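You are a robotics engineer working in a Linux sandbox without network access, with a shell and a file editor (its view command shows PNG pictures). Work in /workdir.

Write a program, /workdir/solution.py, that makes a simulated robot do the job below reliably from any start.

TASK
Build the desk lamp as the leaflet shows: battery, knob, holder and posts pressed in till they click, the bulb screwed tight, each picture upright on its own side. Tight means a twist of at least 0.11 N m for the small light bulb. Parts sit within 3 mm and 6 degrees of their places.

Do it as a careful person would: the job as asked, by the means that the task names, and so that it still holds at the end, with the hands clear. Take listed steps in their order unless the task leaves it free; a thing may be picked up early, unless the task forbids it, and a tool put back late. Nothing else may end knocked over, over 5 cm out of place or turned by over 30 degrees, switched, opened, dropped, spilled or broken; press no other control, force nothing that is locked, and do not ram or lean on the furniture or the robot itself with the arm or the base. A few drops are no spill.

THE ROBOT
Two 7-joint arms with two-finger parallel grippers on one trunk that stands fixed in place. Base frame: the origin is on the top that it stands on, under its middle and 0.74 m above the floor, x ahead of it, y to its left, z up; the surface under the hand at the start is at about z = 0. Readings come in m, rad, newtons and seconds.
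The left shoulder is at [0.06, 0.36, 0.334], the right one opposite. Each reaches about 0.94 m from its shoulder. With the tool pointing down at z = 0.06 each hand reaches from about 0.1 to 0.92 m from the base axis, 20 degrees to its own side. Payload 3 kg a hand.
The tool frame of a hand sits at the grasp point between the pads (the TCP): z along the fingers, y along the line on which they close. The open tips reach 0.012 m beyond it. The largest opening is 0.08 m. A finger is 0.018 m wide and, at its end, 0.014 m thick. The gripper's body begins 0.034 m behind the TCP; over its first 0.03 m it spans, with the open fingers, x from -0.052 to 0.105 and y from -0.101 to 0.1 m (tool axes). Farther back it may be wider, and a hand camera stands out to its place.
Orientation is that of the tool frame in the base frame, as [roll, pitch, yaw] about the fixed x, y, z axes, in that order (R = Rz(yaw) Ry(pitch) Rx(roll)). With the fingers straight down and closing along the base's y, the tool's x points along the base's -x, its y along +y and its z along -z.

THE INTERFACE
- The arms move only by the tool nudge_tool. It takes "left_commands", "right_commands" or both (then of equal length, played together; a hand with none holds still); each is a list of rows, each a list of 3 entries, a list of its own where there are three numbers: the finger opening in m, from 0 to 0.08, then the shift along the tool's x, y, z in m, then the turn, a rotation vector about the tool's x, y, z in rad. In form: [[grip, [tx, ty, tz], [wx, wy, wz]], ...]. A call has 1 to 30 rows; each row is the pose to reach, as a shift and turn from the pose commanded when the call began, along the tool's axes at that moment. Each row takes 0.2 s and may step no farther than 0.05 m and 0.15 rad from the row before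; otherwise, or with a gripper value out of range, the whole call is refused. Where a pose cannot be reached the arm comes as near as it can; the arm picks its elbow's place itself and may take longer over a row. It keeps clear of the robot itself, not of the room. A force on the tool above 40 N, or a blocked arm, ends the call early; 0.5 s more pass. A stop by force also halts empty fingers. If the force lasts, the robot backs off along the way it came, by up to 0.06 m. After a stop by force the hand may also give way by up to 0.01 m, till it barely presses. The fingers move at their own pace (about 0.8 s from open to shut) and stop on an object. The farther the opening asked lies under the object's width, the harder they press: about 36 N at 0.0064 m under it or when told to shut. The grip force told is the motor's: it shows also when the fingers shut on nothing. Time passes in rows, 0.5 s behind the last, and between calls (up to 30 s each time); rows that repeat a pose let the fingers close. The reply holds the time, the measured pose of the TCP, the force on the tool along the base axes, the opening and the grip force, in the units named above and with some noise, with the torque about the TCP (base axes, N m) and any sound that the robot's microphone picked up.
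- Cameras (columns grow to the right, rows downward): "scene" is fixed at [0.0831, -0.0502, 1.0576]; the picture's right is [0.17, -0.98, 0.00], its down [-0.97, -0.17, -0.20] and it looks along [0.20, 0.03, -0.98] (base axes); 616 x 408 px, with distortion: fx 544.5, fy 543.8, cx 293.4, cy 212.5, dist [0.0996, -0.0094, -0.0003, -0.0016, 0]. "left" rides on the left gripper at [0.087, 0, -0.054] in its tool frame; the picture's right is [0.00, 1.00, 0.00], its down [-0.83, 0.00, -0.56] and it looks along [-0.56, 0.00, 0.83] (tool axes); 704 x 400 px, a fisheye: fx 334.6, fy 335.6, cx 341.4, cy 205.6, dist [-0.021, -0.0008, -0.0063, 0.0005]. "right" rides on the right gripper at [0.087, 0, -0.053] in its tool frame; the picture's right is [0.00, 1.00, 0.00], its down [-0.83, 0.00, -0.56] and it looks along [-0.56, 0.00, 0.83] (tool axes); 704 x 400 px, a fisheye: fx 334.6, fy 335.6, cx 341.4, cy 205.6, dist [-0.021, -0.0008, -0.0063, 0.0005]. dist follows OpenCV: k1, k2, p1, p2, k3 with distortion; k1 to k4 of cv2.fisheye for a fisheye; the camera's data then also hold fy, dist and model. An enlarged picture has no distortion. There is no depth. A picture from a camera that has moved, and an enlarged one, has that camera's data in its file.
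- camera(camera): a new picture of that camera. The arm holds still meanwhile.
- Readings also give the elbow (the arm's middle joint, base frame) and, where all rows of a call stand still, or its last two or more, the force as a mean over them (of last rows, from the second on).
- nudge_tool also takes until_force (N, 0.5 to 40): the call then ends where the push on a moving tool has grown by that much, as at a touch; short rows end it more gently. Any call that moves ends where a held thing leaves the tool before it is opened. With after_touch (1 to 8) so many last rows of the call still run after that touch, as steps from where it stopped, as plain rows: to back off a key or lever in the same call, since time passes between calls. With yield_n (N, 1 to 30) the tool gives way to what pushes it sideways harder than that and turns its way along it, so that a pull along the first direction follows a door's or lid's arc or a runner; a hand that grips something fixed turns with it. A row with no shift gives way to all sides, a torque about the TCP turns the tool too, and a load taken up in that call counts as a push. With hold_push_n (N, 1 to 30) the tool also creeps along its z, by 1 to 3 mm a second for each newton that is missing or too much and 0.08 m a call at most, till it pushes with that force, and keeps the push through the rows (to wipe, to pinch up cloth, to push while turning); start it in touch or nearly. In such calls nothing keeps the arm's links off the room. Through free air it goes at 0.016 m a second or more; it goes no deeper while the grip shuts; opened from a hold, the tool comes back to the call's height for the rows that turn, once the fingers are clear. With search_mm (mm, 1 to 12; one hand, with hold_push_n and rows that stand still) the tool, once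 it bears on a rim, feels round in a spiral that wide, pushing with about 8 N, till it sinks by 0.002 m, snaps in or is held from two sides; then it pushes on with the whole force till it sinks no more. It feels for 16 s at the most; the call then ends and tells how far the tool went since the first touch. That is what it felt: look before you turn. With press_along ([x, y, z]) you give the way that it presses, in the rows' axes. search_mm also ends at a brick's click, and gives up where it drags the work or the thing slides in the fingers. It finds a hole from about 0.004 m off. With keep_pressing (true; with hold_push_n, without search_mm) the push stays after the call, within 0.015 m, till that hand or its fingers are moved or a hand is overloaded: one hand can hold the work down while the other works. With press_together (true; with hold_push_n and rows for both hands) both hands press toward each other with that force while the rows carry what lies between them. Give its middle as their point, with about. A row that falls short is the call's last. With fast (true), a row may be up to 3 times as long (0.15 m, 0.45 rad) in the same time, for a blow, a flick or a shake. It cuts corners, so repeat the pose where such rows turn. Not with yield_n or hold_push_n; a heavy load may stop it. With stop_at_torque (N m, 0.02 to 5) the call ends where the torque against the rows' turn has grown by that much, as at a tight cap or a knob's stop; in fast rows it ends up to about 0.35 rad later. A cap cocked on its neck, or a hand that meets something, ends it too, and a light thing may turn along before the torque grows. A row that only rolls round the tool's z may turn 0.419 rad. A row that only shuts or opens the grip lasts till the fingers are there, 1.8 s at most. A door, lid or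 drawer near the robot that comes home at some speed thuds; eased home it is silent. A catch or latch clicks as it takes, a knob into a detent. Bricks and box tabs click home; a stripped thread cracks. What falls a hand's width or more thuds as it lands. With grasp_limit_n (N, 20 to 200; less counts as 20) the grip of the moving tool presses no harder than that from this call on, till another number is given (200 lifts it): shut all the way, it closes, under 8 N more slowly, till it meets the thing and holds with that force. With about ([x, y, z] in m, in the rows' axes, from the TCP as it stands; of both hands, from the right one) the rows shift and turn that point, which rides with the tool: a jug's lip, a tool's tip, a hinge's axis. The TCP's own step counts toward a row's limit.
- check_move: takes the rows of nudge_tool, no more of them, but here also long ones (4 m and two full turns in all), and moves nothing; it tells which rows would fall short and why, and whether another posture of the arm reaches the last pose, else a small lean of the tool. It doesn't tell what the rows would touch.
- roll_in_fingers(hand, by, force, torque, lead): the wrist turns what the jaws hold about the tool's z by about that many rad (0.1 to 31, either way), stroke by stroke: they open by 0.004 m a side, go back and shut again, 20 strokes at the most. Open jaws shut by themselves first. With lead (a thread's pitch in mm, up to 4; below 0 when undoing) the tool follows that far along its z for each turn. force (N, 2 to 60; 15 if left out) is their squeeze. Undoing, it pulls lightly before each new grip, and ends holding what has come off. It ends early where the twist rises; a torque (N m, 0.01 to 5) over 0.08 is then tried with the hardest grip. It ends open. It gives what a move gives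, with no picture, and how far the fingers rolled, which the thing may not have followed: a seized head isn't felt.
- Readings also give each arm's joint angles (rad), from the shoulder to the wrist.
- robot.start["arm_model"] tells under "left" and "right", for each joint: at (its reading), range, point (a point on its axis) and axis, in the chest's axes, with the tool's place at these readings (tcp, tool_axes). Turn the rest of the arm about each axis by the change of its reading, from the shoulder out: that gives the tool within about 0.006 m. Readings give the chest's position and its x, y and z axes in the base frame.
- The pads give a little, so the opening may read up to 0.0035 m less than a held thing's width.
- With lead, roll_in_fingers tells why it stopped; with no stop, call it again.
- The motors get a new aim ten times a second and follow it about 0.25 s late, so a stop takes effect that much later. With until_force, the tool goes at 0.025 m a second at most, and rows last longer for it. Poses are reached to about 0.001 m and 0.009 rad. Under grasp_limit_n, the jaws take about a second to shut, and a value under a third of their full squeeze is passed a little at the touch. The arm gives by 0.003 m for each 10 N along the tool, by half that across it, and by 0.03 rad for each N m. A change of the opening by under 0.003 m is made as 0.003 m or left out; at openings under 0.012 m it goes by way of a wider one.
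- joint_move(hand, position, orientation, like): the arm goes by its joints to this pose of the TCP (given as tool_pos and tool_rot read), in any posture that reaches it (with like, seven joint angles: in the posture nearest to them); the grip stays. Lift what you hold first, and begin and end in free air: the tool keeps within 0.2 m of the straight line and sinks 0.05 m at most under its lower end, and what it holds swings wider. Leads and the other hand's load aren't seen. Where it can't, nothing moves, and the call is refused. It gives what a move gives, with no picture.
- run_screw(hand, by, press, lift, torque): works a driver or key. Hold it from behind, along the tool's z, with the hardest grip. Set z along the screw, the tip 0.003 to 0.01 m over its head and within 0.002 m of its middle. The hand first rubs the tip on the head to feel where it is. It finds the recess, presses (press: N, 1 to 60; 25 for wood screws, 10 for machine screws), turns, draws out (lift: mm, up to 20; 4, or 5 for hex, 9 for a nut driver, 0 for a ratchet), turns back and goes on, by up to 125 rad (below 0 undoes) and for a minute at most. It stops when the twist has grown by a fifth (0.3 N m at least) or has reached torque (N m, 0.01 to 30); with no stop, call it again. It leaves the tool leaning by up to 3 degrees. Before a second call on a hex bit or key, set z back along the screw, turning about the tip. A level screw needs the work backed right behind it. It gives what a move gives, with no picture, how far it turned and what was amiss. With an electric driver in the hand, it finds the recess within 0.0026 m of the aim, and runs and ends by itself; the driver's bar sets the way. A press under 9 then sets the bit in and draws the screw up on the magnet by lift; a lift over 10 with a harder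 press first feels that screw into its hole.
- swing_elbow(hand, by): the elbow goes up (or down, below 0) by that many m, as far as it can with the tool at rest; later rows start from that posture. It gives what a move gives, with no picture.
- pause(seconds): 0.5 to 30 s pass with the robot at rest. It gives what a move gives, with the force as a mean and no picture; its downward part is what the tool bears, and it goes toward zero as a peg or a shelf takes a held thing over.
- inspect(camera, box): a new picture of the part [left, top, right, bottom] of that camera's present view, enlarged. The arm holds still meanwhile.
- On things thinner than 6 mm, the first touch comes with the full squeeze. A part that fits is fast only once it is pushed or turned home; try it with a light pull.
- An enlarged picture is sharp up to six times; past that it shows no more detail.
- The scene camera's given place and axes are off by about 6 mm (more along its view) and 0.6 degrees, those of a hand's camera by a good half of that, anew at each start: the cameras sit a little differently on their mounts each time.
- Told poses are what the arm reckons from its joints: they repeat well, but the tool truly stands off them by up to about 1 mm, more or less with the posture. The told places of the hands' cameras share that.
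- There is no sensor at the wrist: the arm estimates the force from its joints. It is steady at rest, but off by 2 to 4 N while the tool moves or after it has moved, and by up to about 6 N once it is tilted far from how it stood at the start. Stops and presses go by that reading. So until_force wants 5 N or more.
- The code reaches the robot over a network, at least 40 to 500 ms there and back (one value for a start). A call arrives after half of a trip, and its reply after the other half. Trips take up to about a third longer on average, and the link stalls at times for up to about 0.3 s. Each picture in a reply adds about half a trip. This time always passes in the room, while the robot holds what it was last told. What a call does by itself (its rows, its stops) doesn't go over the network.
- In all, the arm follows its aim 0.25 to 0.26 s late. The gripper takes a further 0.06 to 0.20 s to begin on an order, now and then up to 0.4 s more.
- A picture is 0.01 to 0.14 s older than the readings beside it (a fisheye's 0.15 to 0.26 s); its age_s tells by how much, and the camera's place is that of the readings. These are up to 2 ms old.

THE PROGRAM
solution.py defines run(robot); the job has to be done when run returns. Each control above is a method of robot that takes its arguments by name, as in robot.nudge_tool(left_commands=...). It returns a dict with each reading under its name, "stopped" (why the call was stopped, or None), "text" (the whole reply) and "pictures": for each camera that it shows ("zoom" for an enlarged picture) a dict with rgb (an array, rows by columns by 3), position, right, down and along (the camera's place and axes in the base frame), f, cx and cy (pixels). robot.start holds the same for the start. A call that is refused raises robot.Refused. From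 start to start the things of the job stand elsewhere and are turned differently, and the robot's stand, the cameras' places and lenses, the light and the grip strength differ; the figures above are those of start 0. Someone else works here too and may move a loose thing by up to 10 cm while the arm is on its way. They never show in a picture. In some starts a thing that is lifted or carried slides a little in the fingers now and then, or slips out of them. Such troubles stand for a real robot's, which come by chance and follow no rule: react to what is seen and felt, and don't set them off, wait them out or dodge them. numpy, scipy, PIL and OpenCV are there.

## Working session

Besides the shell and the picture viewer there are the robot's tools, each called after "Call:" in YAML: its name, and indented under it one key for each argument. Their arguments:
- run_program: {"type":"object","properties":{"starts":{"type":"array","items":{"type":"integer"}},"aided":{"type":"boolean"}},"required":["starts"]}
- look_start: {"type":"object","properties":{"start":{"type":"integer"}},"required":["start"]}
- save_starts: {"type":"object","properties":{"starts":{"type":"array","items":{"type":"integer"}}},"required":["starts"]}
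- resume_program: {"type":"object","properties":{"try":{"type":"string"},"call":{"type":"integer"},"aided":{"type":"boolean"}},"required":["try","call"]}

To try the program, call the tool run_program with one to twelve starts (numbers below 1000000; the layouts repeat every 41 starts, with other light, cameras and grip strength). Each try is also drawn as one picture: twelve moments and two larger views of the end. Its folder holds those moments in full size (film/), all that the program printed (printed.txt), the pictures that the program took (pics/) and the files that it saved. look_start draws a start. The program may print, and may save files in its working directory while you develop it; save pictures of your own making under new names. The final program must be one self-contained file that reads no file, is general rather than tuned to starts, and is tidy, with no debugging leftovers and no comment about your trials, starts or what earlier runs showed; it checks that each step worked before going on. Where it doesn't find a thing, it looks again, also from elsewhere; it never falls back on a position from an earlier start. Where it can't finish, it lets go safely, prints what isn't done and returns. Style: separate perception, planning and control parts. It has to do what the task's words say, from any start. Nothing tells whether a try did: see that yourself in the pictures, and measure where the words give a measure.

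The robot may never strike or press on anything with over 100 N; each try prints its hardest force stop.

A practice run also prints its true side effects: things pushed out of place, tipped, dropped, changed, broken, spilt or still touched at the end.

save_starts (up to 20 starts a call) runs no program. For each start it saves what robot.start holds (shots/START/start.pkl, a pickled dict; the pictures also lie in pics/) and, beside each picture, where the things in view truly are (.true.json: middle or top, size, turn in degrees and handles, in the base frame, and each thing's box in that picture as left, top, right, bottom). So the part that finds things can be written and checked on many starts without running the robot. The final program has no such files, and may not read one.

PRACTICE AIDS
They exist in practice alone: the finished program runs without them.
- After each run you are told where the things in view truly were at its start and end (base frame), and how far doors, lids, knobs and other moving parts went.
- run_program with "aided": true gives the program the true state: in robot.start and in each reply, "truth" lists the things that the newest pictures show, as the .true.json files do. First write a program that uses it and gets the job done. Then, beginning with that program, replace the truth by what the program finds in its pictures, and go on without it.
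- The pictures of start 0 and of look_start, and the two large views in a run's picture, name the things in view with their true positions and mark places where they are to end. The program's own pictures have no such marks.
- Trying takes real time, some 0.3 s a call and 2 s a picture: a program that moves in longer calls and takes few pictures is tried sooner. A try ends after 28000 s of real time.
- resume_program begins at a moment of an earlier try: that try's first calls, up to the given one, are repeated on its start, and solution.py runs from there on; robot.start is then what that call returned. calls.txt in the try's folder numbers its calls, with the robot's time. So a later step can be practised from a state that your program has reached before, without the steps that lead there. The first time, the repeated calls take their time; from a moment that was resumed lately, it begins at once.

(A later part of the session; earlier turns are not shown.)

```bash
cd /workdir/dev; cat p3_vision.py p4_find.py
```

```text
# ======================================================================================
# Perception: pictures, their colours, and fitting shapes to them
# ======================================================================================

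# Mean and spread of log(red / green), log(blue / green) and log brightness, each less the table's.
TINTS = [(TABLE, (0.0, -0.01, -0.05), (0.035, 0.06, 0.4)), (TABLE, (0.05, -0.08, -0.4), (0.04, 0.06, 0.3)),
         (WHITE, (0.14, 0.07, 0.25), (0.045, 0.08, 0.4)), (WOOD, (0.33, -0.25, -0.05), (0.07, 0.09, 0.4)),
         (DARK, (0.14, 0.08, -1.0), (0.08, 0.15, 0.25)), (DARK, (0.3, -0.15, -1.6), (0.2, 0.3, 0.4)),
         (RED, (1.1, 0.0, -0.6), (0.3, 0.12, 0.5)), (BLUE, (-0.3, 0.6, -0.5), (0.2, 0.17, 0.5)),
         (GREEN, (-0.6, -0.68, -0.3), (0.2, 0.15, 0.5)), (YELLOW, (0.35, -1.3, -0.4), (0.12, 0.4, 0.6))]


def contrast(change):
    """The size of a change in red, green and blue; a change of hue counts for more than one of brightness."""
    return np.sqrt(change.mean(-1) ** 2 + 4 * change.var(-1))


class View:
    """An enlarged (distortion-free) picture with the pose of its camera: x right, y down, z ahead.

    `balance` is the table's tint in this camera; `hands` are the robot's own parts that may be in the way."""

    def __init__(self, picture, pose, balance=None, hands=()):
        self.rgb, self.pose, self.hands = picture["rgb"], pose, list(hands)
        self.f, self.centre = picture["f"], np.array([picture["cx"], picture["cy"]])
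        self.size = np.array(self.rgb.shape[1::-1])
        self._blurred = {}
        self.balance = self._table_tint() if balance is None else balance

    def blurred(self, sigma):
        if sigma not in self._blurred:
            self._blurred[sigma] = cv2.GaussianBlur(self.rgb.astype(np.float32), (0, 0), sigma)
        return self._blurred[sigma]

    def _tints(self):
        red, green, blue = np.log(self.blurred(1.5) + 4).transpose(2, 0, 1)
        return np.stack([red - green, blue - green, (red + green + blue) / 3])

    def _table_tint(self):
        tints = self._tints()[:, ::4, ::4].reshape(3, -1)
        return np.median(tints[:, tints[0] < np.percentile(tints[0], 55)], axis=1)

    @cached_property
    def colours(self):
        tints = self._tints()
        cost = [sum(((t - float(zero + m)) / s) ** 2 + 2 * math.log(s) for t, zero, m, s in zip(tints, self.balance, mean, spread))
                for _, mean, spread in TINTS]
        return np.array([colour for colour, _, _ in TINTS], np.uint8)[np.argmin(cost, axis=0)]

    def edge_maps(self, width):
        """For normals at 0, 45, 90 and 135 degrees: how clear an edge lies within about `width` px of each pixel."""
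        image, maps = np.log(self.blurred(1.5) + 12), []
        down, across = np.gradient(image, axis=(0, 1))
        for angle in np.arange(4) * math.pi / 4:
            slope = contrast(math.cos(angle) * across + math.sin(angle) * down)
            near = cv2.dilate(slope ** 2 / (slope ** 2 + 0.02 ** 2), np.ones((int(width) | 1,) * 2, np.uint8))
            maps.append(cv2.GaussianBlur(near, (0, 0), width / 2))
        return np.array(maps)

    def colours_at(self, pixels):
        x, y = np.moveaxis(np.clip(pixels.round().astype(int), 0, self.size - 1), -1, 0)
        return self.colours[y, x]

    def pixels(self, points):
        """Where points given in the camera's frame appear."""
        return self.f * points[..., :2] / np.maximum(points[..., 2:], 1e-3) + self.centre

    def shows(self, pixels, border=3):
        return ((pixels > border) & (pixels < self.size - 1 - border)).all(-1)

    def hidden(self, points, things):
        """Which of the points (room frame) lie behind one of the things or the hands."""
        eye, out = self.pose[:3, 3], np.zeros(len(points), bool)
        rays = unit(points - eye)
        for thing in [*things, *self.hands]:
            ahead = thing.middle - eye
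            near = ~out & (ahead @ ahead - np.maximum(rays @ ahead, 0) ** 2 < thing.shape.radius ** 2)
            if near.any():
                back = inv(thing.pose)
                out[near] = thing.shape.hides(apply(back, eye), apply(back, points[near]))
        return out

    def flattened(self, centre, count, pitch, things=()):
        """The colours on a level grid of 2 * count + 1 points a side, rows along y; ANY where it can't be seen."""
        steps = np.arange(-count, count + 1) * pitch
        points = centre + np.stack([*np.meshgrid(steps, steps), np.zeros((len(steps),) * 2)], -1).reshape(-1, 3)
        pixels = self.pixels(apply(inv(self.pose), points))
        seen = self.shows(pixels)
        seen[seen] = ~self.hidden(points[seen], things)
        return np.where(seen, self.colours_at(pixels), ANY).reshape(len(steps), -1)


@dataclass
class Outline:
    """Samples of a shape's visible edges: in the shape's frame, in the picture, and what lies inside them."""
    points: np.ndarray
    pixels: np.ndarray
    normals: np.ndarray
    edge: np.ndarray
    colour: np.ndarray
    rim: np.ndarray

    @property
    def weights(self):
        """What each sample counts for in a match: more on the rim, and more if its direction is rare."""
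        weight = np.where(self.rim, 1, 0.3)
        weight = weight / ((self.normals @ self.normals.T) ** 8 @ weight + 10)
        return weight / (weight.sum() + 0.1)


def outline(view, shape, pose, blockers=(), count=400):
    """The outline of a shape whose pose is given in the camera's frame."""
    eye = inv(pose)[:3, 3]
    a, b = shape.edges[:, 0], shape.edges[:, 1]
    front = np.einsum("ij,ikj->ik", eye - a, shape.edges[:, 2:]) > 0
    rim = front[:, 0] != front[:, 1]
    edges = np.flatnonzero(rim | (front[:, 0] & shape.sharp))
    ends = view.pixels(apply(pose, shape.edges[edges, :2]))
    length = np.minimum(np.linalg.norm(ends[:, 1] - ends[:, 0], axis=1), 3000)
    total = np.cumsum(length)
    at = np.arange(1, total[-1], min(max(total[-1] / count, 2.5), 12))
    which = np.searchsorted(total, at)
    edge = edges[which]
    points = b[edge] + ((total[which] - at) / length[which])[:, None] * (a[edge] - b[edge])
    seen = apply(pose, points)
    pixels = view.pixels(seen)
    keep = view.shows(pixels) & (seen[:, 2] > 0.02)
    keep[keep] = ~shape.hides(eye, points[keep]) & ~view.hidden(apply(view.pose, seen[keep]), blockers)
    edge, points, pixels = edge[keep], points[keep], pixels[keep]
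    along = unit(view.pixels(apply(pose, points + 1e-4 * unit(b[edge] - a[edge]))) - pixels)
    normals = along[:, ::-1] * (1, -1)
    inward = view.pixels(apply(pose, points + 1e-4 * unit(shape.inside[edge] - points))) - pixels
    normals *= np.where((inward * normals).sum(1) > 0, -1, 1)[:, None]
    return Outline(points, pixels, normals, edge, shape.colour[edge], rim[edge])


def find_edges(view, line, reach):
    """For each sample of an outline: how far outward the picture's edge lies (px), and how clear it is."""
    step = max(1.0, reach / 8)
    steps = np.arange(-math.ceil(reach / step) - 3, math.ceil(reach / step) + 4) * step
    image = view.blurred(0.7 if step < 2 else 1.5 if step < 4 else 3.0)
    places = line.pixels[:, None] + steps[:, None] * line.normals[:, None]
    sideways = 2 * step * line.normals[:, None, ::-1] * (1, -1)
    profile = sum(cv2.remap(image, (places + k * sideways).astype(np.float32), None, cv2.INTER_LINEAR,
                            borderMode=cv2.BORDER_REPLICATE) for k in (-1, 0, 1)) / 3
    slope = contrast((profile[:, 2:] - profile[:, :-2]) / (profile.mean((1, 2), keepdims=True) + 12))
    before, here, after = slope[:, 1:-3], slope[:, 2:-2], slope[:, 3:-1]
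    own = (view.colours_at(places) == line.colour[:, None]) | (line.colour == ANY)[:, None]
    suits = np.where(own[:, :-6], 1, 0.4) * np.where(own[:, 6:] & line.rim[:, None], 0.6, 1)
    clear = suits * here ** 2 / (here ** 2 + 0.05 ** 2) * ((here >= before) & (here > after))
    merit = clear * np.sqrt(here) * np.exp(-0.7 * (steps[3:-3] / reach) ** 2)
    best, rows = merit.argmax(1), np.arange(len(merit))
    before, here, after = before[rows, best], here[rows, best], after[rows, best]
    fine = np.clip(0.5 * (after - before) / np.maximum(2 * here - before - after, 1e-6), -0.5, 0.5)
    return steps[3:-3][best] + fine * step, clear[rows, best]


@dataclass
class Sighting:
    """A shape in a view. `place` gives its pose in the camera's frame for the unknowns of a fit."""
    view: View
    shape: Shape
    place: object
    blockers: list = field(default_factory=list)

    def edges(self, x, reach):
        """The outline, the picture's edges within `reach` (m) of it, and that reach in px."""
        pose = self.place(x)
        line = outline(self.view, self.shape, pose, self.blockers)
        if len(line.points) < 8:
            return None
        window = float(np.clip(reach * self.view.f / apply(pose, line.points)[:, 2].mean(), 2.0, 60.0))
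        return (line, *find_edges(self.view, line, window), window)

    def match(self, x):
        """How well the picture bears the shape out, from 0 to 1."""
        found = self.edges(x, 1.0 * MM)
        if found is None:
            return 0.0
        line, offset, clear, window = found
        return float(line.weights @ (clear / (1 + (offset / (0.5 * window)) ** 4)))


def match_of(view, shape, pose, blockers=()):
    return Sighting(view, shape, lambda _: inv(view.pose) @ pose, blockers).match(None)


def likeliest(view, thing, poses, count):
    """Of many poses near a thing's own, the few distinct ones that lay its outline best on the picture's edges."""
    line = outline(view, thing.shape, inv(view.pose) @ thing.pose, count=250)
    seen = inv(view.pose) @ poses
    pixels = view.pixels(line.points @ seen[:, :3, :3].transpose(0, 2, 1) + seen[:, None, :3, 3])
    x, y = np.moveaxis(np.clip(pixels.round().astype(int), 0, view.size - 1), -1, 0)
    facing = np.round(np.arctan2(*line.normals.T[::-1]) * 4 / math.pi).astype(int) % 4
    scores, best = view.edge_maps(5)[facing, y, x] @ line.weights, []
    for _ in range(count):
        best.append(int(np.argmax(scores)))
        scores[np.abs(pixels - pixels[best[-1]]).max((1, 2), initial=0) < 15] = -1
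    return poses[best]


def adjust(sightings, spread, reaches):
    """Finds the unknowns (zero, give or take `spread`) that lay the sighted shapes on the pictures' edges.

    `reaches` are the distances (m) within which edges are looked for, round by round."""
    spread = np.asarray(spread, float)
    x = np.zeros(len(spread))
    for reach in reaches:
        found = [(s, *edges) for s in sightings if (edges := s.edges(x, reach))]
        for _ in range(3):
            gram, pull = np.diag(spread ** -2), -x / spread ** 2
            for s, line, offset, clear, window in found:
                def miss(at):
                    moved = s.view.pixels(apply(s.place(at), line.points)) - line.pixels
                    return offset - (moved * line.normals).sum(1)
                now = miss(x)
                jac = np.stack([(now - miss(x + d)) * 1e5 for d in 1e-5 * np.eye(len(x))], 1)
                weight = clear * np.where(line.rim, 1, 0.4) / (1 + (now / (0.35 * window)) ** 2) ** 2 / window ** 2
                gram += jac.T @ (jac * weight[:, None])
                pull += jac.T @ (now * weight)
            x = x + np.linalg.solve(gram, pull)
    return x


def narrowing(reach):
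    """Reaches for `adjust`, from the given one down to a fine one."""
    return np.geomspace(reach, 0.45 * MM, 3 + int(math.log(max(reach / MM, 1)) / 0.5))


def refine(views, thing, frame, spread, reach, blockers=()):
    """Fits a thing that may be off by `spread`: along and about the frame's axes, then about its own z.

    Returns its pose and how well it matches."""
    local = inv(frame) @ thing.pose

    def pose(x):
        return frame @ step_pose(x[:6]) @ local @ turn(z=x[6])

    sightings = [Sighting(view, thing.shape, lambda x, back=inv(view.pose): back @ pose(x), blockers) for view in views]
    x = adjust(sightings, np.maximum(spread, 1e-6), narrowing(reach))
    return pose(x), max(s.match(x) for s in sightings)


def silhouette(view, thing, centre, count, pitch):
    """The thing's colours as they would show on the grid of `View.flattened`; TABLE beside it."""
    eye, out = view.pose[:3, 3], np.full((2 * count + 1,) * 2, TABLE, np.uint8)
    for piece in thing.shape.pieces:
        rays = apply(thing.pose, piece.points) - eye
        if isinstance(piece, Mark) and rays[0] @ thing.pose[:3, :3] @ piece.normal > 0:
            continue
        level = eye[:2] + rays[:, :2] * (centre[2] - eye[2]) / np.minimum(rays[:, 2:], -0.02)
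        corners = (16 * ((level - centre[:2]) / pitch + count)).round().astype(np.int32)
        cv2.fillConvexPoly(out, cv2.convexHull(corners), piece.colour, cv2.LINE_8, 4)
    return out


def search(view, shape, stances, around, radius, blockers=()):
    """Slides the shape, in each stance (a pose at the origin), over the picture near a place.

    Returns (score, pose) for each stance, best first; a score of 1 means that all colours agree."""
    pitch = max(shape.radius / 40, radius / 70, 0.6 * MM)
    count, slide = int(1.45 * shape.radius / pitch) + 4, int(radius / pitch)
    maps, found = {}, []
    for stance in stances:
        middle = apply(stance, shape.middle)
        centre = np.array([*around[:2], round(min(middle[2], 0.02), 2)])
        if centre[2] not in maps:
            flat = view.flattened(centre, count + slide, pitch, blockers)
            maps[centre[2]] = {c: np.where(flat == ANY, 0.4, flat == c).astype(np.float32) for c in shape.colours}
        pose = shift(*(centre - middle)[:2]) @ stance
        drawn = silhouette(view, Thing(shape, pose), centre, count, pitch)
        body = (drawn != TABLE).astype(np.uint8)
        halo = cv2.dilate(body, np.ones((9, 9), np.uint8)) - body
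        areas = {c: max(int((drawn == c).sum()), 1) for c in maps[centre[2]]}
        score = 0
        for colour, area in areas.items():
            weights = (drawn == colour) * area ** -0.3 / sum(a ** 0.7 for a in areas.values())
            weights = weights - (colour == shape.main_colour) * 0.8 * halo / max(halo.sum(), 1)
            score = score + cv2.matchTemplate(maps[centre[2]][colour], weights.astype(np.float32), cv2.TM_CCORR)
        _, best, _, at = cv2.minMaxLoc(score)
        found.append((best, shift(*(np.array(at) - slide) * pitch) @ pose))
    return sorted(found, key=lambda f: -f[0])


# ======================================================================================
# Perception: finding things
# ======================================================================================

# By how much a thing may be off what is believed: along x, y, z, about x, y, z, and about its own axis.
RESTING = (0.01, 0.01, 0.7 * MM, 0.008, 0.008, 0.2, 0.0)
NEARLY = (0.004, 0.004, 0.8 * MM, 0.008, 0.008, 0.05, 0.0)
SEATED = (0.001, 0.001, 0.003, 0.03, 0.03, 0.03, 0.0)
IN_HAND = (0.002, 0.4 * MM, 0.002, 0.012, 0.05, 0.02, 0.0)
IN_OTHER_HAND = (0.002, 0.001, 0.002, 0.015, 0.05, 0.02, 0.0)
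TABLE_MIDDLE, TABLE_STEPS, TABLE_PITCH = np.array([0.3, 0.0, 0.012]), 140, 0.005


@dataclass
class Find:
    score: float
    thing: Thing


def settle(view, thing, spread, reach, blockers=()):
    """Fits a resting thing to a view; the holder may have rolled, so its peg is tried at several angles."""
    frame = shift(*thing.middle)
    pose, match = refine([view], thing, frame, spread, reach, blockers)
    if thing.shape is HOLDER:
        spun = [pose @ turn(z=angle) for angle in np.radians(np.arange(-40, 50, 8))]
        pose = max(spun, key=lambda p: match_of(view, HOLDER, p, blockers))
        pose, match = refine([view], Thing(HOLDER, pose), frame, (*spread[:6], 0.1), 1.5 * MM, blockers)
    return pose, match


def spot(view, shape, around, radius, blockers=()):
    """The likeliest pose of a shape that rests within `radius` of a place."""
    best = Find(0.0, None)
    for score, pose in search(view, shape, STANCES[shape.kind], around, radius, blockers)[:3]:
        if score > max(0.3, best.score):
            pose, match = settle(view, Thing(shape, pose), RESTING, 0.002 + 0.05 * shape.radius, blockers)
            best = max(best, Find(score * (0.5 + 0.5 * match), Thing(shape, pose)), key=lambda find: find.score)
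    return best


def patches(view, shape, blockers):
    """Places on the table that show about as much of the shape's colour as it would."""
    flat = view.flattened(TABLE_MIDDLE, TABLE_STEPS, TABLE_PITCH, blockers)
    mask = (flat == shape.main_colour).astype(np.float32)
    size = int(min(1.2 * shape.radius, 0.09) / TABLE_PITCH) + 1
    share = cv2.blur(mask, (size, size)) - cv2.blur(mask, (3 * size, 3 * size))
    for _ in range(10):
        _, most, _, at = cv2.minMaxLoc(share)
        if most < 0.12:
            return
        cv2.circle(share, at, int(shape.radius / TABLE_PITCH) + 1, 0, -1)
        place = TABLE_MIDDLE[:2] + (np.array(at) - TABLE_STEPS) * TABLE_PITCH
        if 0 < place[0] < 0.78 and abs(place[1]) < 0.66:
            yield place


def find_things(views, shapes, known):
    """Looks for the named shapes all over the table; `known` things are ruled out. Returns those found."""
    finds = []
    for name, shape in shapes.items():
        blockers = [t for t in known if t.shape.main_colour == shape.main_colour or t.corners[:, 2].max() > 0.05]
        finds += [(name, spot(view, shape, place, 0.01 + min(shape.radius, 0.12), blockers))
                  for view in views for place in patches(view, shape, blockers)]
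    found = {}
    for name, find in sorted(finds, key=lambda pair: -pair[1].score):
        if find.score > 0.5 and name not in found and not any(overlap(find.thing, other) for other in found.values()):
            found[name] = find.thing
    return found


def overlap(a, b):
    def covers(thing, point):
        return (np.abs(apply(inv(thing.pose), point) - thing.shape.middle) < thing.shape.high - thing.shape.middle + 0.004).all()
    return covers(a, b.middle) or covers(b, a.middle)


def find_leaflet(views):
    finds = [spot(view, LEAFLET_FOOT, (0.56, 0.06), 0.2) for view in views]
    best = max(finds, key=lambda find: find.score)
    if best.score < 0.15:
        return None
    return Thing(LEAFLET, refine(views, Thing(LEAFLET, best.thing.pose), shift(*best.thing.middle), RESTING, 0.008)[0])


def right_edge(views):
    """The y at which the table ends on the right, or None if no view shows it."""
    for view in views:
        flat = view.flattened(TABLE_MIDDLE * (1, 1, 0), TABLE_STEPS, TABLE_PITCH)[:, TABLE_STEPS - 25:TABLE_STEPS + 25]
        first = int(np.argmax((flat == TABLE).mean(1) > 0.5))
        if first > 3 and (flat[first - 3] != ANY).mean() > 0.5:
            return TABLE_MIDDLE[1] + (first - TABLE_STEPS) * TABLE_PITCH
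    return None


def panels_in(rack, views, names):
    """In which slot each of the named panels stands, going by their prints' colours; None if the views don't tell."""
    poses = [rack.pose @ shift(*np.array(place) * MM) for place in RACK_PLACES]
    face = np.stack(np.meshgrid(np.linspace(-25, 25, 11), 0, np.linspace(28, 85, 11)), -1).reshape(-1, 3) * MM
    votes = np.zeros((len(poses), len(names)))
    for view in views:
        for k, pose in enumerate(poses):
            pixels = view.pixels(apply(inv(view.pose) @ pose, face))
            facing = abs(unit(apply(inv(pose), view.pose[:3, 3]))[1])
            seen = view.colours_at(pixels)[view.shows(pixels)]
            votes[k] += [facing * (seen == PANELS[name].pieces[1].colour).sum() for name in names]
    slots, which = linear_sum_assignment(votes, maximize=True)
    if (votes[slots, which] < 3).sum() > (len(names) == len(poses)):
        return None
    return {names[k]: Thing(PANELS[names[k]], poses[slot]) for slot, k in zip(slots, which)}


def posts_in(stand, views, names):
    """The named posts, in those of the stand's places that look most like holding one."""
    posts = [Thing(POST, stand.pose @ shift(*np.array(place) * MM)) for place in STAND_PLACES]
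    if len(names) < len(posts):
        posts.sort(key=lambda post: -refine(views, post, post.pose, NEARLY, 0.003, [stand])[1])
    return dict(zip(names, posts))


def calibrate(views, base):
    """From views of the base by one hand: the correction to its camera's mount, and the base's pose."""
    fits = [(view, *refine([view], base, base.pose, (0.01, 0.01, 0.01, 0.03, 0.03, 0.03, 0), 0.01)) for view in views]
    seen = [(view.pose, inv(view.pose) @ pose) for view, pose, match in fits if match > 0.5]
    if len(seen) < 3:
        return None
    level = flat_pose(*base.pose[:2, 3], yaw_of(base.pose))
    noise = np.array([0.2, 0.2, 0.3, 1.5, 1.5, 0.7]) * MM
    doubt = np.array([3, 3, 5, 7, 7, 7, 20, 20, 0.4, 1.5, 1.5, 100]) * MM

    def misses(x):
        back, mount = inv(level @ step_pose(x[6:])), step_pose(x[:6])
        return np.concatenate([step_of(back @ camera @ mount @ pose) / noise for camera, pose in seen] + [x / doubt])

    fit = least_squares(misses, np.zeros(12), x_scale=MM, loss="soft_l1", f_scale=2.0)
    if np.sqrt(np.mean(fit.fun ** 2)) > 2.5:
        return None
    return step_pose(fit.x[:6]), level @ step_pose(fit.x[6:])


def in_fingers(view, held, tool, spread=IN_HAND):
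    """Fits a held thing, which may have slid or swung between the pads; returns its pose and how well it matches."""
    local = inv(tool) @ held.pose
    steps = int(0.25 * np.linalg.norm(apply(local, held.shape.points), axis=1).max() / (1.2 * MM))
    slides = np.array([shift(x * MM, 0, z * MM) for x in range(-4, 5) for z in range(-6, 14)])
    swings = np.array([turn(y=angle) for angle in np.linspace(-0.25, 0.25, 2 * steps + 1)])
    best = refine([view], held, tool, spread, 0.002)
    needed = best[1] + 0.03
    for pose in likeliest(view, held, (tool @ slides[:, None] @ swings @ local).reshape(-1, 4, 4), 5):
        for reach in (0.002, 0.001):
            pose, match = refine([view], Thing(held.shape, pose), tool, spread, reach)
        if match > needed:
            best, needed = (pose, match), match
    return best


def in_seat(view, thing, blockers):
    """Fits a thing that should be in its seat, but may stand proud; returns its pose and how well it matches."""
    best = refine([view], thing, thing.pose, SEATED, 0.003, blockers)
    for height in (0.004, 0.008):
        other = refine([view], Thing(thing.shape, shift(z=height) @ thing.pose), thing.pose, SEATED, 0.003, blockers)
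        best = other if other[1] > best[1] + 0.1 else best
    return best
```

```bash
cd /workdir/dev; cat p5_plan.py
```

```text
# ======================================================================================
# Planning: the robot's body, the room it has, postures and routes
# ======================================================================================

def spheres(first, last, radius, count):
    """A row of spheres (x, y, z, radius) from one point to another, given in mm."""
    return np.c_[np.linspace(first, last, count), np.full(count, radius)] * MM


def finger_spheres(opening):
    one = np.vstack([spheres((x, y, 7), (x, y, -6), 5, 3) for x in (-4.2, 4.2) for y in (5, 9)]
                    + [spheres((x, 15, -14), (x, 21, -33), 7, 4) for x in (-4, 4)])
    one[:, 1] += opening / 2
    return np.vstack([one, one * (1, -1, 1, 1)])


PALM_SPHERES = np.vstack(
    [spheres((x, -91, -47), (x, 91, -47), 14, 15) for x in (-7, 7)]
    + [spheres((0, -83, z), (0, 83, z), 24, 9) for z in (-62, -84)]
    + [spheres((-41, y, -60), (-41, y, -79), 14, 3) for y in (-6, 6)]
    + [spheres((88, y, -55), (95, y, -62), 21, 2) for y in (-3, 3)]
    + [spheres((30, 0, -94), (72, 0, -71), 10, 5), spheres((0, -76, -122), (0, 76, -122), 30, 7),
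       spheres((0, 0, -135), (0, 0, -240), 50, 5)])


def hand_spheres(opening):
    return np.vstack([finger_spheres(opening), PALM_SPHERES])


def thing_spheres(thing):
    """Spheres that fill a thing's bulk."""
    parts = []
    for corners in thing.shape.bulk:
        low, high = corners.min(0), corners.max(0)
        radius = (high - low).min() / 2
        grid = [np.linspace(a + radius, b - radius, 1 + math.ceil((b - a - 2 * radius) / max(radius, 0.012) - 1e-6))
                for a, b in zip(low, high)]
        centres = apply(thing.pose, np.stack(np.meshgrid(*grid), -1).reshape(-1, 3))
        parts.append(np.c_[centres, np.full(len(centres), 1.2 * radius)])
    return np.vstack(parts)


def carry(poses, balls):
    """Spheres given in a frame, for each of that frame's poses: n x spheres x 4."""
    centres = balls[:, :3] @ poses[:, :3, :3].transpose(0, 2, 1) + poses[:, None, :3, 3]
    return np.concatenate([centres, np.broadcast_to(balls[:, 3:], centres.shape[:2] + (1,))], 2)


def room_to_boxes(balls, boxes, enough=0.05):
    """For each set of spheres the least distance to the boxes (pose, corners), up to `enough`."""
    flat = balls.reshape(-1, 4)
    low, high = flat[:, :3] - flat[:, 3:] - enough, flat[:, :3] + flat[:, 3:] + enough
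    room = np.full(len(flat), enough)
    for pose, corners in boxes:
        placed = apply(pose, corners)
        near = np.flatnonzero(low[:, 2] < placed[:, 2].max())
        near = near[((low[near] < placed.max(0)) & (high[near] > placed.min(0))).all(1)]
        local = apply(inv(pose), flat[near, :3])
        beyond = np.maximum(corners.min(0) - local, local - corners.max(0))
        distance = np.linalg.norm(np.maximum(beyond, 0), axis=1) + np.minimum(beyond.max(1), 0)
        room[near] = np.minimum(room[near], distance - flat[near, 3])
    return room.reshape(balls.shape[:2]).min(1)


def room_between(a, b):
    """For each pair of sets of spheres (or one set against many) the least distance."""
    square = ((a[..., :3] ** 2).sum(-1)[..., None] + (b[..., :3] ** 2).sum(-1)[..., None, :]
              - 2 * a[..., :3] @ np.swapaxes(b[..., :3], -1, -2))
    return (np.sqrt(np.maximum(square, 0)) - a[..., 3:] - b[..., None, :, 3]).min((-1, -2))


class Chain:
    """Kinematics and bulk of one arm, from the model that the robot tells."""

    ELBOW_ROLLS = (0.0, 0.5, -0.5, 1.0, -1.0)
    JOINT_MARGIN = 0.07

    def __init__(self, start, hand):
        model = start["arm_model"][hand]
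        chest = np.array(start["chest position"])
        self.at = np.array(model["at"])
        self.low, self.high = np.array(model["range"]).T
        self.points = np.array(model["point"]) + chest
        self.axes = unit(np.array(model["axis"]))
        self.tool = shift(*(np.array(model["tcp"]) + chest))
        self.tool[:3, :3] = Rotation.from_matrix(np.array(model["tool_axes"]).T).as_matrix()
        self.cross = np.cross(np.eye(3), self.axes[:, None, :])
        self.shoulder = self.points[0]
        self.link_of, self.balls = self._link_spheres()

    def _link_spheres(self):
        point, axis = self.points, self.axes
        inward = -np.sign(self.shoulder[1]) * axis[5]
        upper = unit(point[2] - point[1])
        fore = axis[4] * np.sign(axis[4] @ (point[4] - point[3]))
        knee = point[4] - fore * (fore @ (point[4] - point[3]))
        rows = [(0, point[1] - 0.065 * axis[1], point[1] + 0.065 * axis[1], 0.07, 3),
                (1, point[1] + 0.08 * upper, point[2] - 0.05 * upper, 0.072, 3),
                (2, point[3] - 0.055 * axis[3], point[3] + 0.055 * axis[3], 0.074, 3),
                (3, knee + 0.04 * fore, knee + 0.19 * fore, 0.074, 3),
                (4, point[4] - 0.17 * fore + 0.045 * inward, point[4] + 0.085 * inward, 0.06, 4),
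                (4, point[4] - 0.005 * inward, point[4] + 0.03 * inward, 0.066, 2)]
        return (np.concatenate([np.full(count, link) for link, _, _, _, count in rows]),
                np.vstack([np.c_[np.linspace(a, b, count), np.full(count, r)] for _, a, b, r, count in rows]))

    def links(self, q):
        """How each of the seven links is displaced at the postures q (n x 7): n x 7 x 4 x 4."""
        angle = (np.atleast_2d(q) - self.at)[..., None, None]
        rot = np.eye(3) + np.sin(angle) * self.cross + (1 - np.cos(angle)) * (self.cross @ self.cross)
        out = np.zeros(angle.shape[:2] + (4, 4))
        out[..., :3, :3] = rot
        out[..., :3, 3] = self.points - (rot @ self.points[..., None])[..., 0]
        out[..., 3, 3] = 1
        for j in range(1, 7):
            out[:, j] = out[:, j - 1] @ out[:, j]
        return out

    def tool_at(self, q):
        return self.links(q)[:, 6] @ self.tool

    def spheres_at(self, q):
        links = self.links(q)[:, self.link_of]
        centres = (links[..., :3, :3] @ self.balls[:, :3, None])[..., 0] + links[..., :3, 3]
        return np.concatenate([centres, np.broadcast_to(self.balls[:, 3:], centres.shape[:2] + (1,))], 2)

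    def solve(self, goals, seeds):
        """Postures for the tool poses, from the seeds and with their third joints kept; and which are valid."""
        q = np.array(np.broadcast_to(seeds, (len(goals), 7)))
        low, high = self.low + self.JOINT_MARGIN, self.high - self.JOINT_MARGIN
        todo = np.arange(len(q))
        for _ in range(25):
            links = self.links(q[todo])
            tool = links[:, 6] @ self.tool
            rot = Rotation.from_matrix(goals[todo, :3, :3] @ tool[:, :3, :3].transpose(0, 2, 1)).as_rotvec()
            miss = np.c_[goals[todo, :3, 3] - tool[:, :3, 3], 0.3 * rot]
            axes = (links[..., :3, :3] @ self.axes[..., None])[..., 0]
            points = (links[..., :3, :3] @ self.points[..., None])[..., 0] + links[..., :3, 3]
            jac = np.concatenate([np.cross(axes, tool[:, None, :3, 3] - points), 0.3 * axes], 2)
            jac[:, 2] = 0
            step = (jac @ np.linalg.solve(jac.transpose(0, 2, 1) @ jac + 1e-4 * np.eye(6), miss[..., None]))[..., 0]
            q[todo] += step * np.minimum(1, 0.5 / (np.abs(step).max(1, keepdims=True) + 1e-9))
            q[:, :6] = np.clip(q[:, :6], low[:6], high[:6])
            todo = todo[np.linalg.norm(miss, axis=1) > 3e-4]
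            if not len(todo):
                break
        valid = np.ones(len(q), bool)
        valid[todo] = False
        return q, valid

    def follow(self, paths, roll):
        """Postures along short tool paths (n x k x 4 x 4) with the given third joint; and which are valid."""
        away = paths[:, 0, :3, 3] - 0.2 * paths[:, 0, :3, 2] - self.shoulder
        q = np.tile([0.0, -0.1, roll, 2.3, 0.0, 0.95, 0.0], (len(paths), 1))
        q[:, 0] = self.axes[0, 2] * np.arctan2(away[:, 1], away[:, 0]) - 0.8 * roll
        twist = self.tool_at(q)[:, :3, :3].transpose(0, 2, 1) @ paths[:, 0, :3, :3]
        q[:, 6] = (self.axes[6] @ self.tool[:3, 2]) * np.arctan2(twist[:, 1, 0] - twist[:, 0, 1],
                                                                 twist[:, 0, 0] + twist[:, 1, 1])
        postures, valid = np.zeros(paths.shape[:2] + (7,)), np.ones(len(paths), bool)
        middle = (self.low[6] + self.high[6]) / 2
        for k in range(paths.shape[1]):
            if valid.any():
                q[valid], valid[valid] = self.solve(paths[valid, k], q[valid])
            if k == 0:
                q[:, 6] = middle + (q[:, 6] - middle + math.pi) % (2 * math.pi) - math.pi
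            postures[:, k] = q
        valid &= (np.abs(postures[..., 6] - middle) < self.high[6] - middle - 2 * self.JOINT_MARGIN).all(1)
        return postures, valid & (np.abs(np.diff(postures, axis=1)).max((1, 2), initial=0) < 0.9)

    def roll_to(self, q, angle):
        """The turn about the tool's z that brings the wrist to an angle from the middle of its range."""
        return angle - (self.axes[6] @ self.tool[:3, 2]) * (q[6] - (self.low[6] + self.high[6]) / 2)

    def strain(self, q):
        """How awkward postures are: near the joints' ends, or with the elbow or wrist rolled."""
        to_end = np.minimum(q - self.low, self.high - q)
        return np.maximum(0, 1 - to_end / 0.4).sum(-1) + 0.5 * np.abs(q[..., 2]) + 0.15 * np.abs(q[..., 4])


class World:
    """Where things are believed to be, by name, and the bounds of the work top.

    `carriers` tells, for a part that sits in the stand, the rack or the base, which of them it moves with;
    `astray` names the things that have to be looked for again."""

    def __init__(self, shoulders):
        self.things, self.carriers, self.astray = {}, {}, set()
        self.right_wall, self.back_wall = -0.52, 0.75
        self.mounts = [box(100, 100, (0, 90)), box((-100, 84), 62, (88, 125)), box((-100, 28), 50, (0, 900)),
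                       box((-250, 60), 260, (780, 1000))]
        self.mounts += [b + (x / MM, y / MM, 0) for x, y, _ in shoulders
                        for b in (box((-160, 72), 190, (0, 25)), box((-150, 66), 150, (0, 150)), box(120, 120, (0, 300)))]

    def put(self, name, thing, carrier=None):
        self.things[name], self.carriers[name] = thing, carrier

    def take(self, name):
        self.things.pop(name, None)
        self.carriers.pop(name, None)

    def riders(self, name):
        return [rider for rider, carrier in self.carriers.items() if carrier == name]

    def move(self, name, pose):
        motion = pose @ inv(self.things[name].pose)
        for each in (name, *self.riders(name)):
            self.things[each] = Thing(self.things[each].shape, motion @ self.things[each].pose)

    def whole(self, name):
        """A thing with all that rides on it."""
        return joined(*[self.things[each] for each in (name, *self.riders(name))])

    def others(self, *names):
        return [thing for name, thing in self.things.items() if name not in names]

    def walls(self):
        return [(np.eye(4), box(4, (self.right_wall - 1, self.right_wall), 4)),
                (np.eye(4), box((self.back_wall, self.back_wall + 1), 4, 4))]

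    def boxes(self, skip=()):
        return (self.walls() + [(np.eye(4), b * MM) for b in self.mounts]
                + [(thing.pose, b) for thing in self.others(*skip) for b in thing.shape.bulk])


@dataclass
class Route:
    """Straight up by `rise`, by the joints through the postures `stops`, then straight down by `fall`."""
    rise: float
    stops: list
    fall: float


class Planner:
    """Judges tool poses and postures for one arm against the world and the other arm."""

    TABLE_GAP, CRUISING = 0.5 * MM, 0.185

    def __init__(self, world, chains):
        self.world, self.chains = world, chains
        self.homes = {hand: chain.follow((shift(0.33, 0.95 * chain.shoulder[1], 0.47) @ FINGERS_DOWN)[None, None], 0.0)[0][0, 0]
                      for hand, chain in chains.items()}

    def headroom(self, poses, balls):
        """How much lower than the tool poses a hand could go over the table."""
        placed = carry(poses, balls)
        return (placed[..., 2] - 1.15 * placed[..., 3]).min(1) - self.TABLE_GAP

    def hand_room(self, poses, balls, skip=()):
        """The room round a hand at tool poses; below zero where it meets a thing or the table."""
        height = self.headroom(poses, balls)
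        return np.where(height < 0, height, room_to_boxes(carry(poses, balls), self.world.boxes(skip)))

    def body(self, hand, q, balls):
        chain = self.chains[hand]
        return np.concatenate([chain.spheres_at(q), carry(chain.tool_at(q), balls)], 1)

    def arm_room(self, hand, q, other):
        """The room round an arm's links and wrist; `other` is the other arm's spheres, or None."""
        chain = self.chains[hand]
        body = self.body(hand, q, PALM_SPHERES[::2])
        links = body[:, :len(chain.balls)]
        room = np.minimum(room_to_boxes(links[:, chain.link_of >= 2], self.world.boxes()),
                          room_to_boxes(links, self.world.walls()))
        room = np.minimum(room, (links[..., 2] - links[..., 3]).min(1))
        room = np.minimum(room, room_between(body[:, len(chain.balls) - 2:], links[:, chain.link_of <= 1]))
        return room if other is None else np.minimum(room, room_between(body, other) - 0.01)

    def postures(self, hand, paths, other=None):
        """The best postures along each short tool path, and their cost (infinite where there are none)."""
        chain = self.chains[hand]
        best, cost = np.zeros(paths.shape[:2] + (7,)), np.full(len(paths), np.inf)
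        for roll in chain.ELBOW_ROLLS:
            todo = np.flatnonzero(cost > 0.5 * abs(roll) + 0.3)
            if not len(todo):
                break
            q, valid = chain.follow(paths[todo], roll)
            todo, q = todo[valid], q[valid]
            if len(todo):
                room = self.arm_room(hand, q.reshape(-1, 7), other).reshape(q.shape[:2]).min(1)
                price = np.where(room > 0.004, chain.strain(q).max(1) + np.maximum(0, 1 - room / 0.03), np.inf)
                better = price < cost[todo]
                best[todo[better]], cost[todo[better]] = q[better], price[better]
        return best, cost

    def route(self, hand, start, goal, balls, other):
        """A free way between two postures that passes high over the table, or None."""
        chain = self.chains[hand]

        def height(q):
            placed = carry(chain.tool_at(q), balls)
            return (placed[..., 2] - placed[..., 3]).min(1)

        def room(q):
            placed = carry(chain.tool_at(q), balls)
            around = np.minimum(room_to_boxes(placed, self.world.boxes()), room_between(placed, other))
            return np.minimum(around, self.arm_room(hand, q, other) + 0.015)

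        def column(q, up_to):
            """How far the tool can rise straight from a posture toward a height, and its posture there."""
            rises = np.arange(0, max(up_to - height(q)[0], 0) + 0.02, 0.02)
            raised, valid = chain.solve(np.array([shift(z=rise) for rise in rises]) @ chain.tool_at(q), q)
            rooms = room(raised)
            valid &= (rooms > min(rooms[0] - 0.003, 0.012)) & (np.abs(raised[:, 6] - q[6]) < 0.3)
            last = max(int(np.argmin(np.r_[valid, False])) - 1, 0)
            return float(rises[last]), raised[last]

        def free(stops):
            ends = np.array([stops[0], stops[-1]])
            had, floor = room(ends), min(height(ends).min(), self.CRUISING) - 0.03
            for a, b in zip(stops, stops[1:]):
                q = np.linspace(a, b, 3 + int(np.abs((b - a) * (1, 1, 1, 1, 0.6, 0.6, 0.3)).max() / 0.025))
                wanted = np.minimum(0.025, (had - 0.002 + 0.04 * np.abs(q[:, None] - ends).max(2)).min(1))
                if (height(q) < floor).any() or (room(q) < wanted).any():
                    return False
            return True

        if np.abs(goal - start).max() < 0.15 and free([start, goal]):
            return Route(0.0, [goal], 0.0)
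        home = self.homes[hand]
        scatter = np.random.default_rng(0).normal(size=(80, 7)) * (0.5, 0.4, 0.3, 0.4, 0.5, 0.4, 0.6)
        detours = np.clip((start + goal + home) / 3 + scatter, chain.low + 0.2, chain.high - 0.2)
        columns = [(column(start, up_to), column(goal, up_to)) for up_to in self.CRUISING + np.array([0, 0.09, 0.18, -0.1])]
        for via in [[], [home], *detours[:, None]]:
            for (rise, first), (fall, last) in columns:
                if free([first, *via, last]):
                    return Route(rise, [*via, last], fall)
        return None
```

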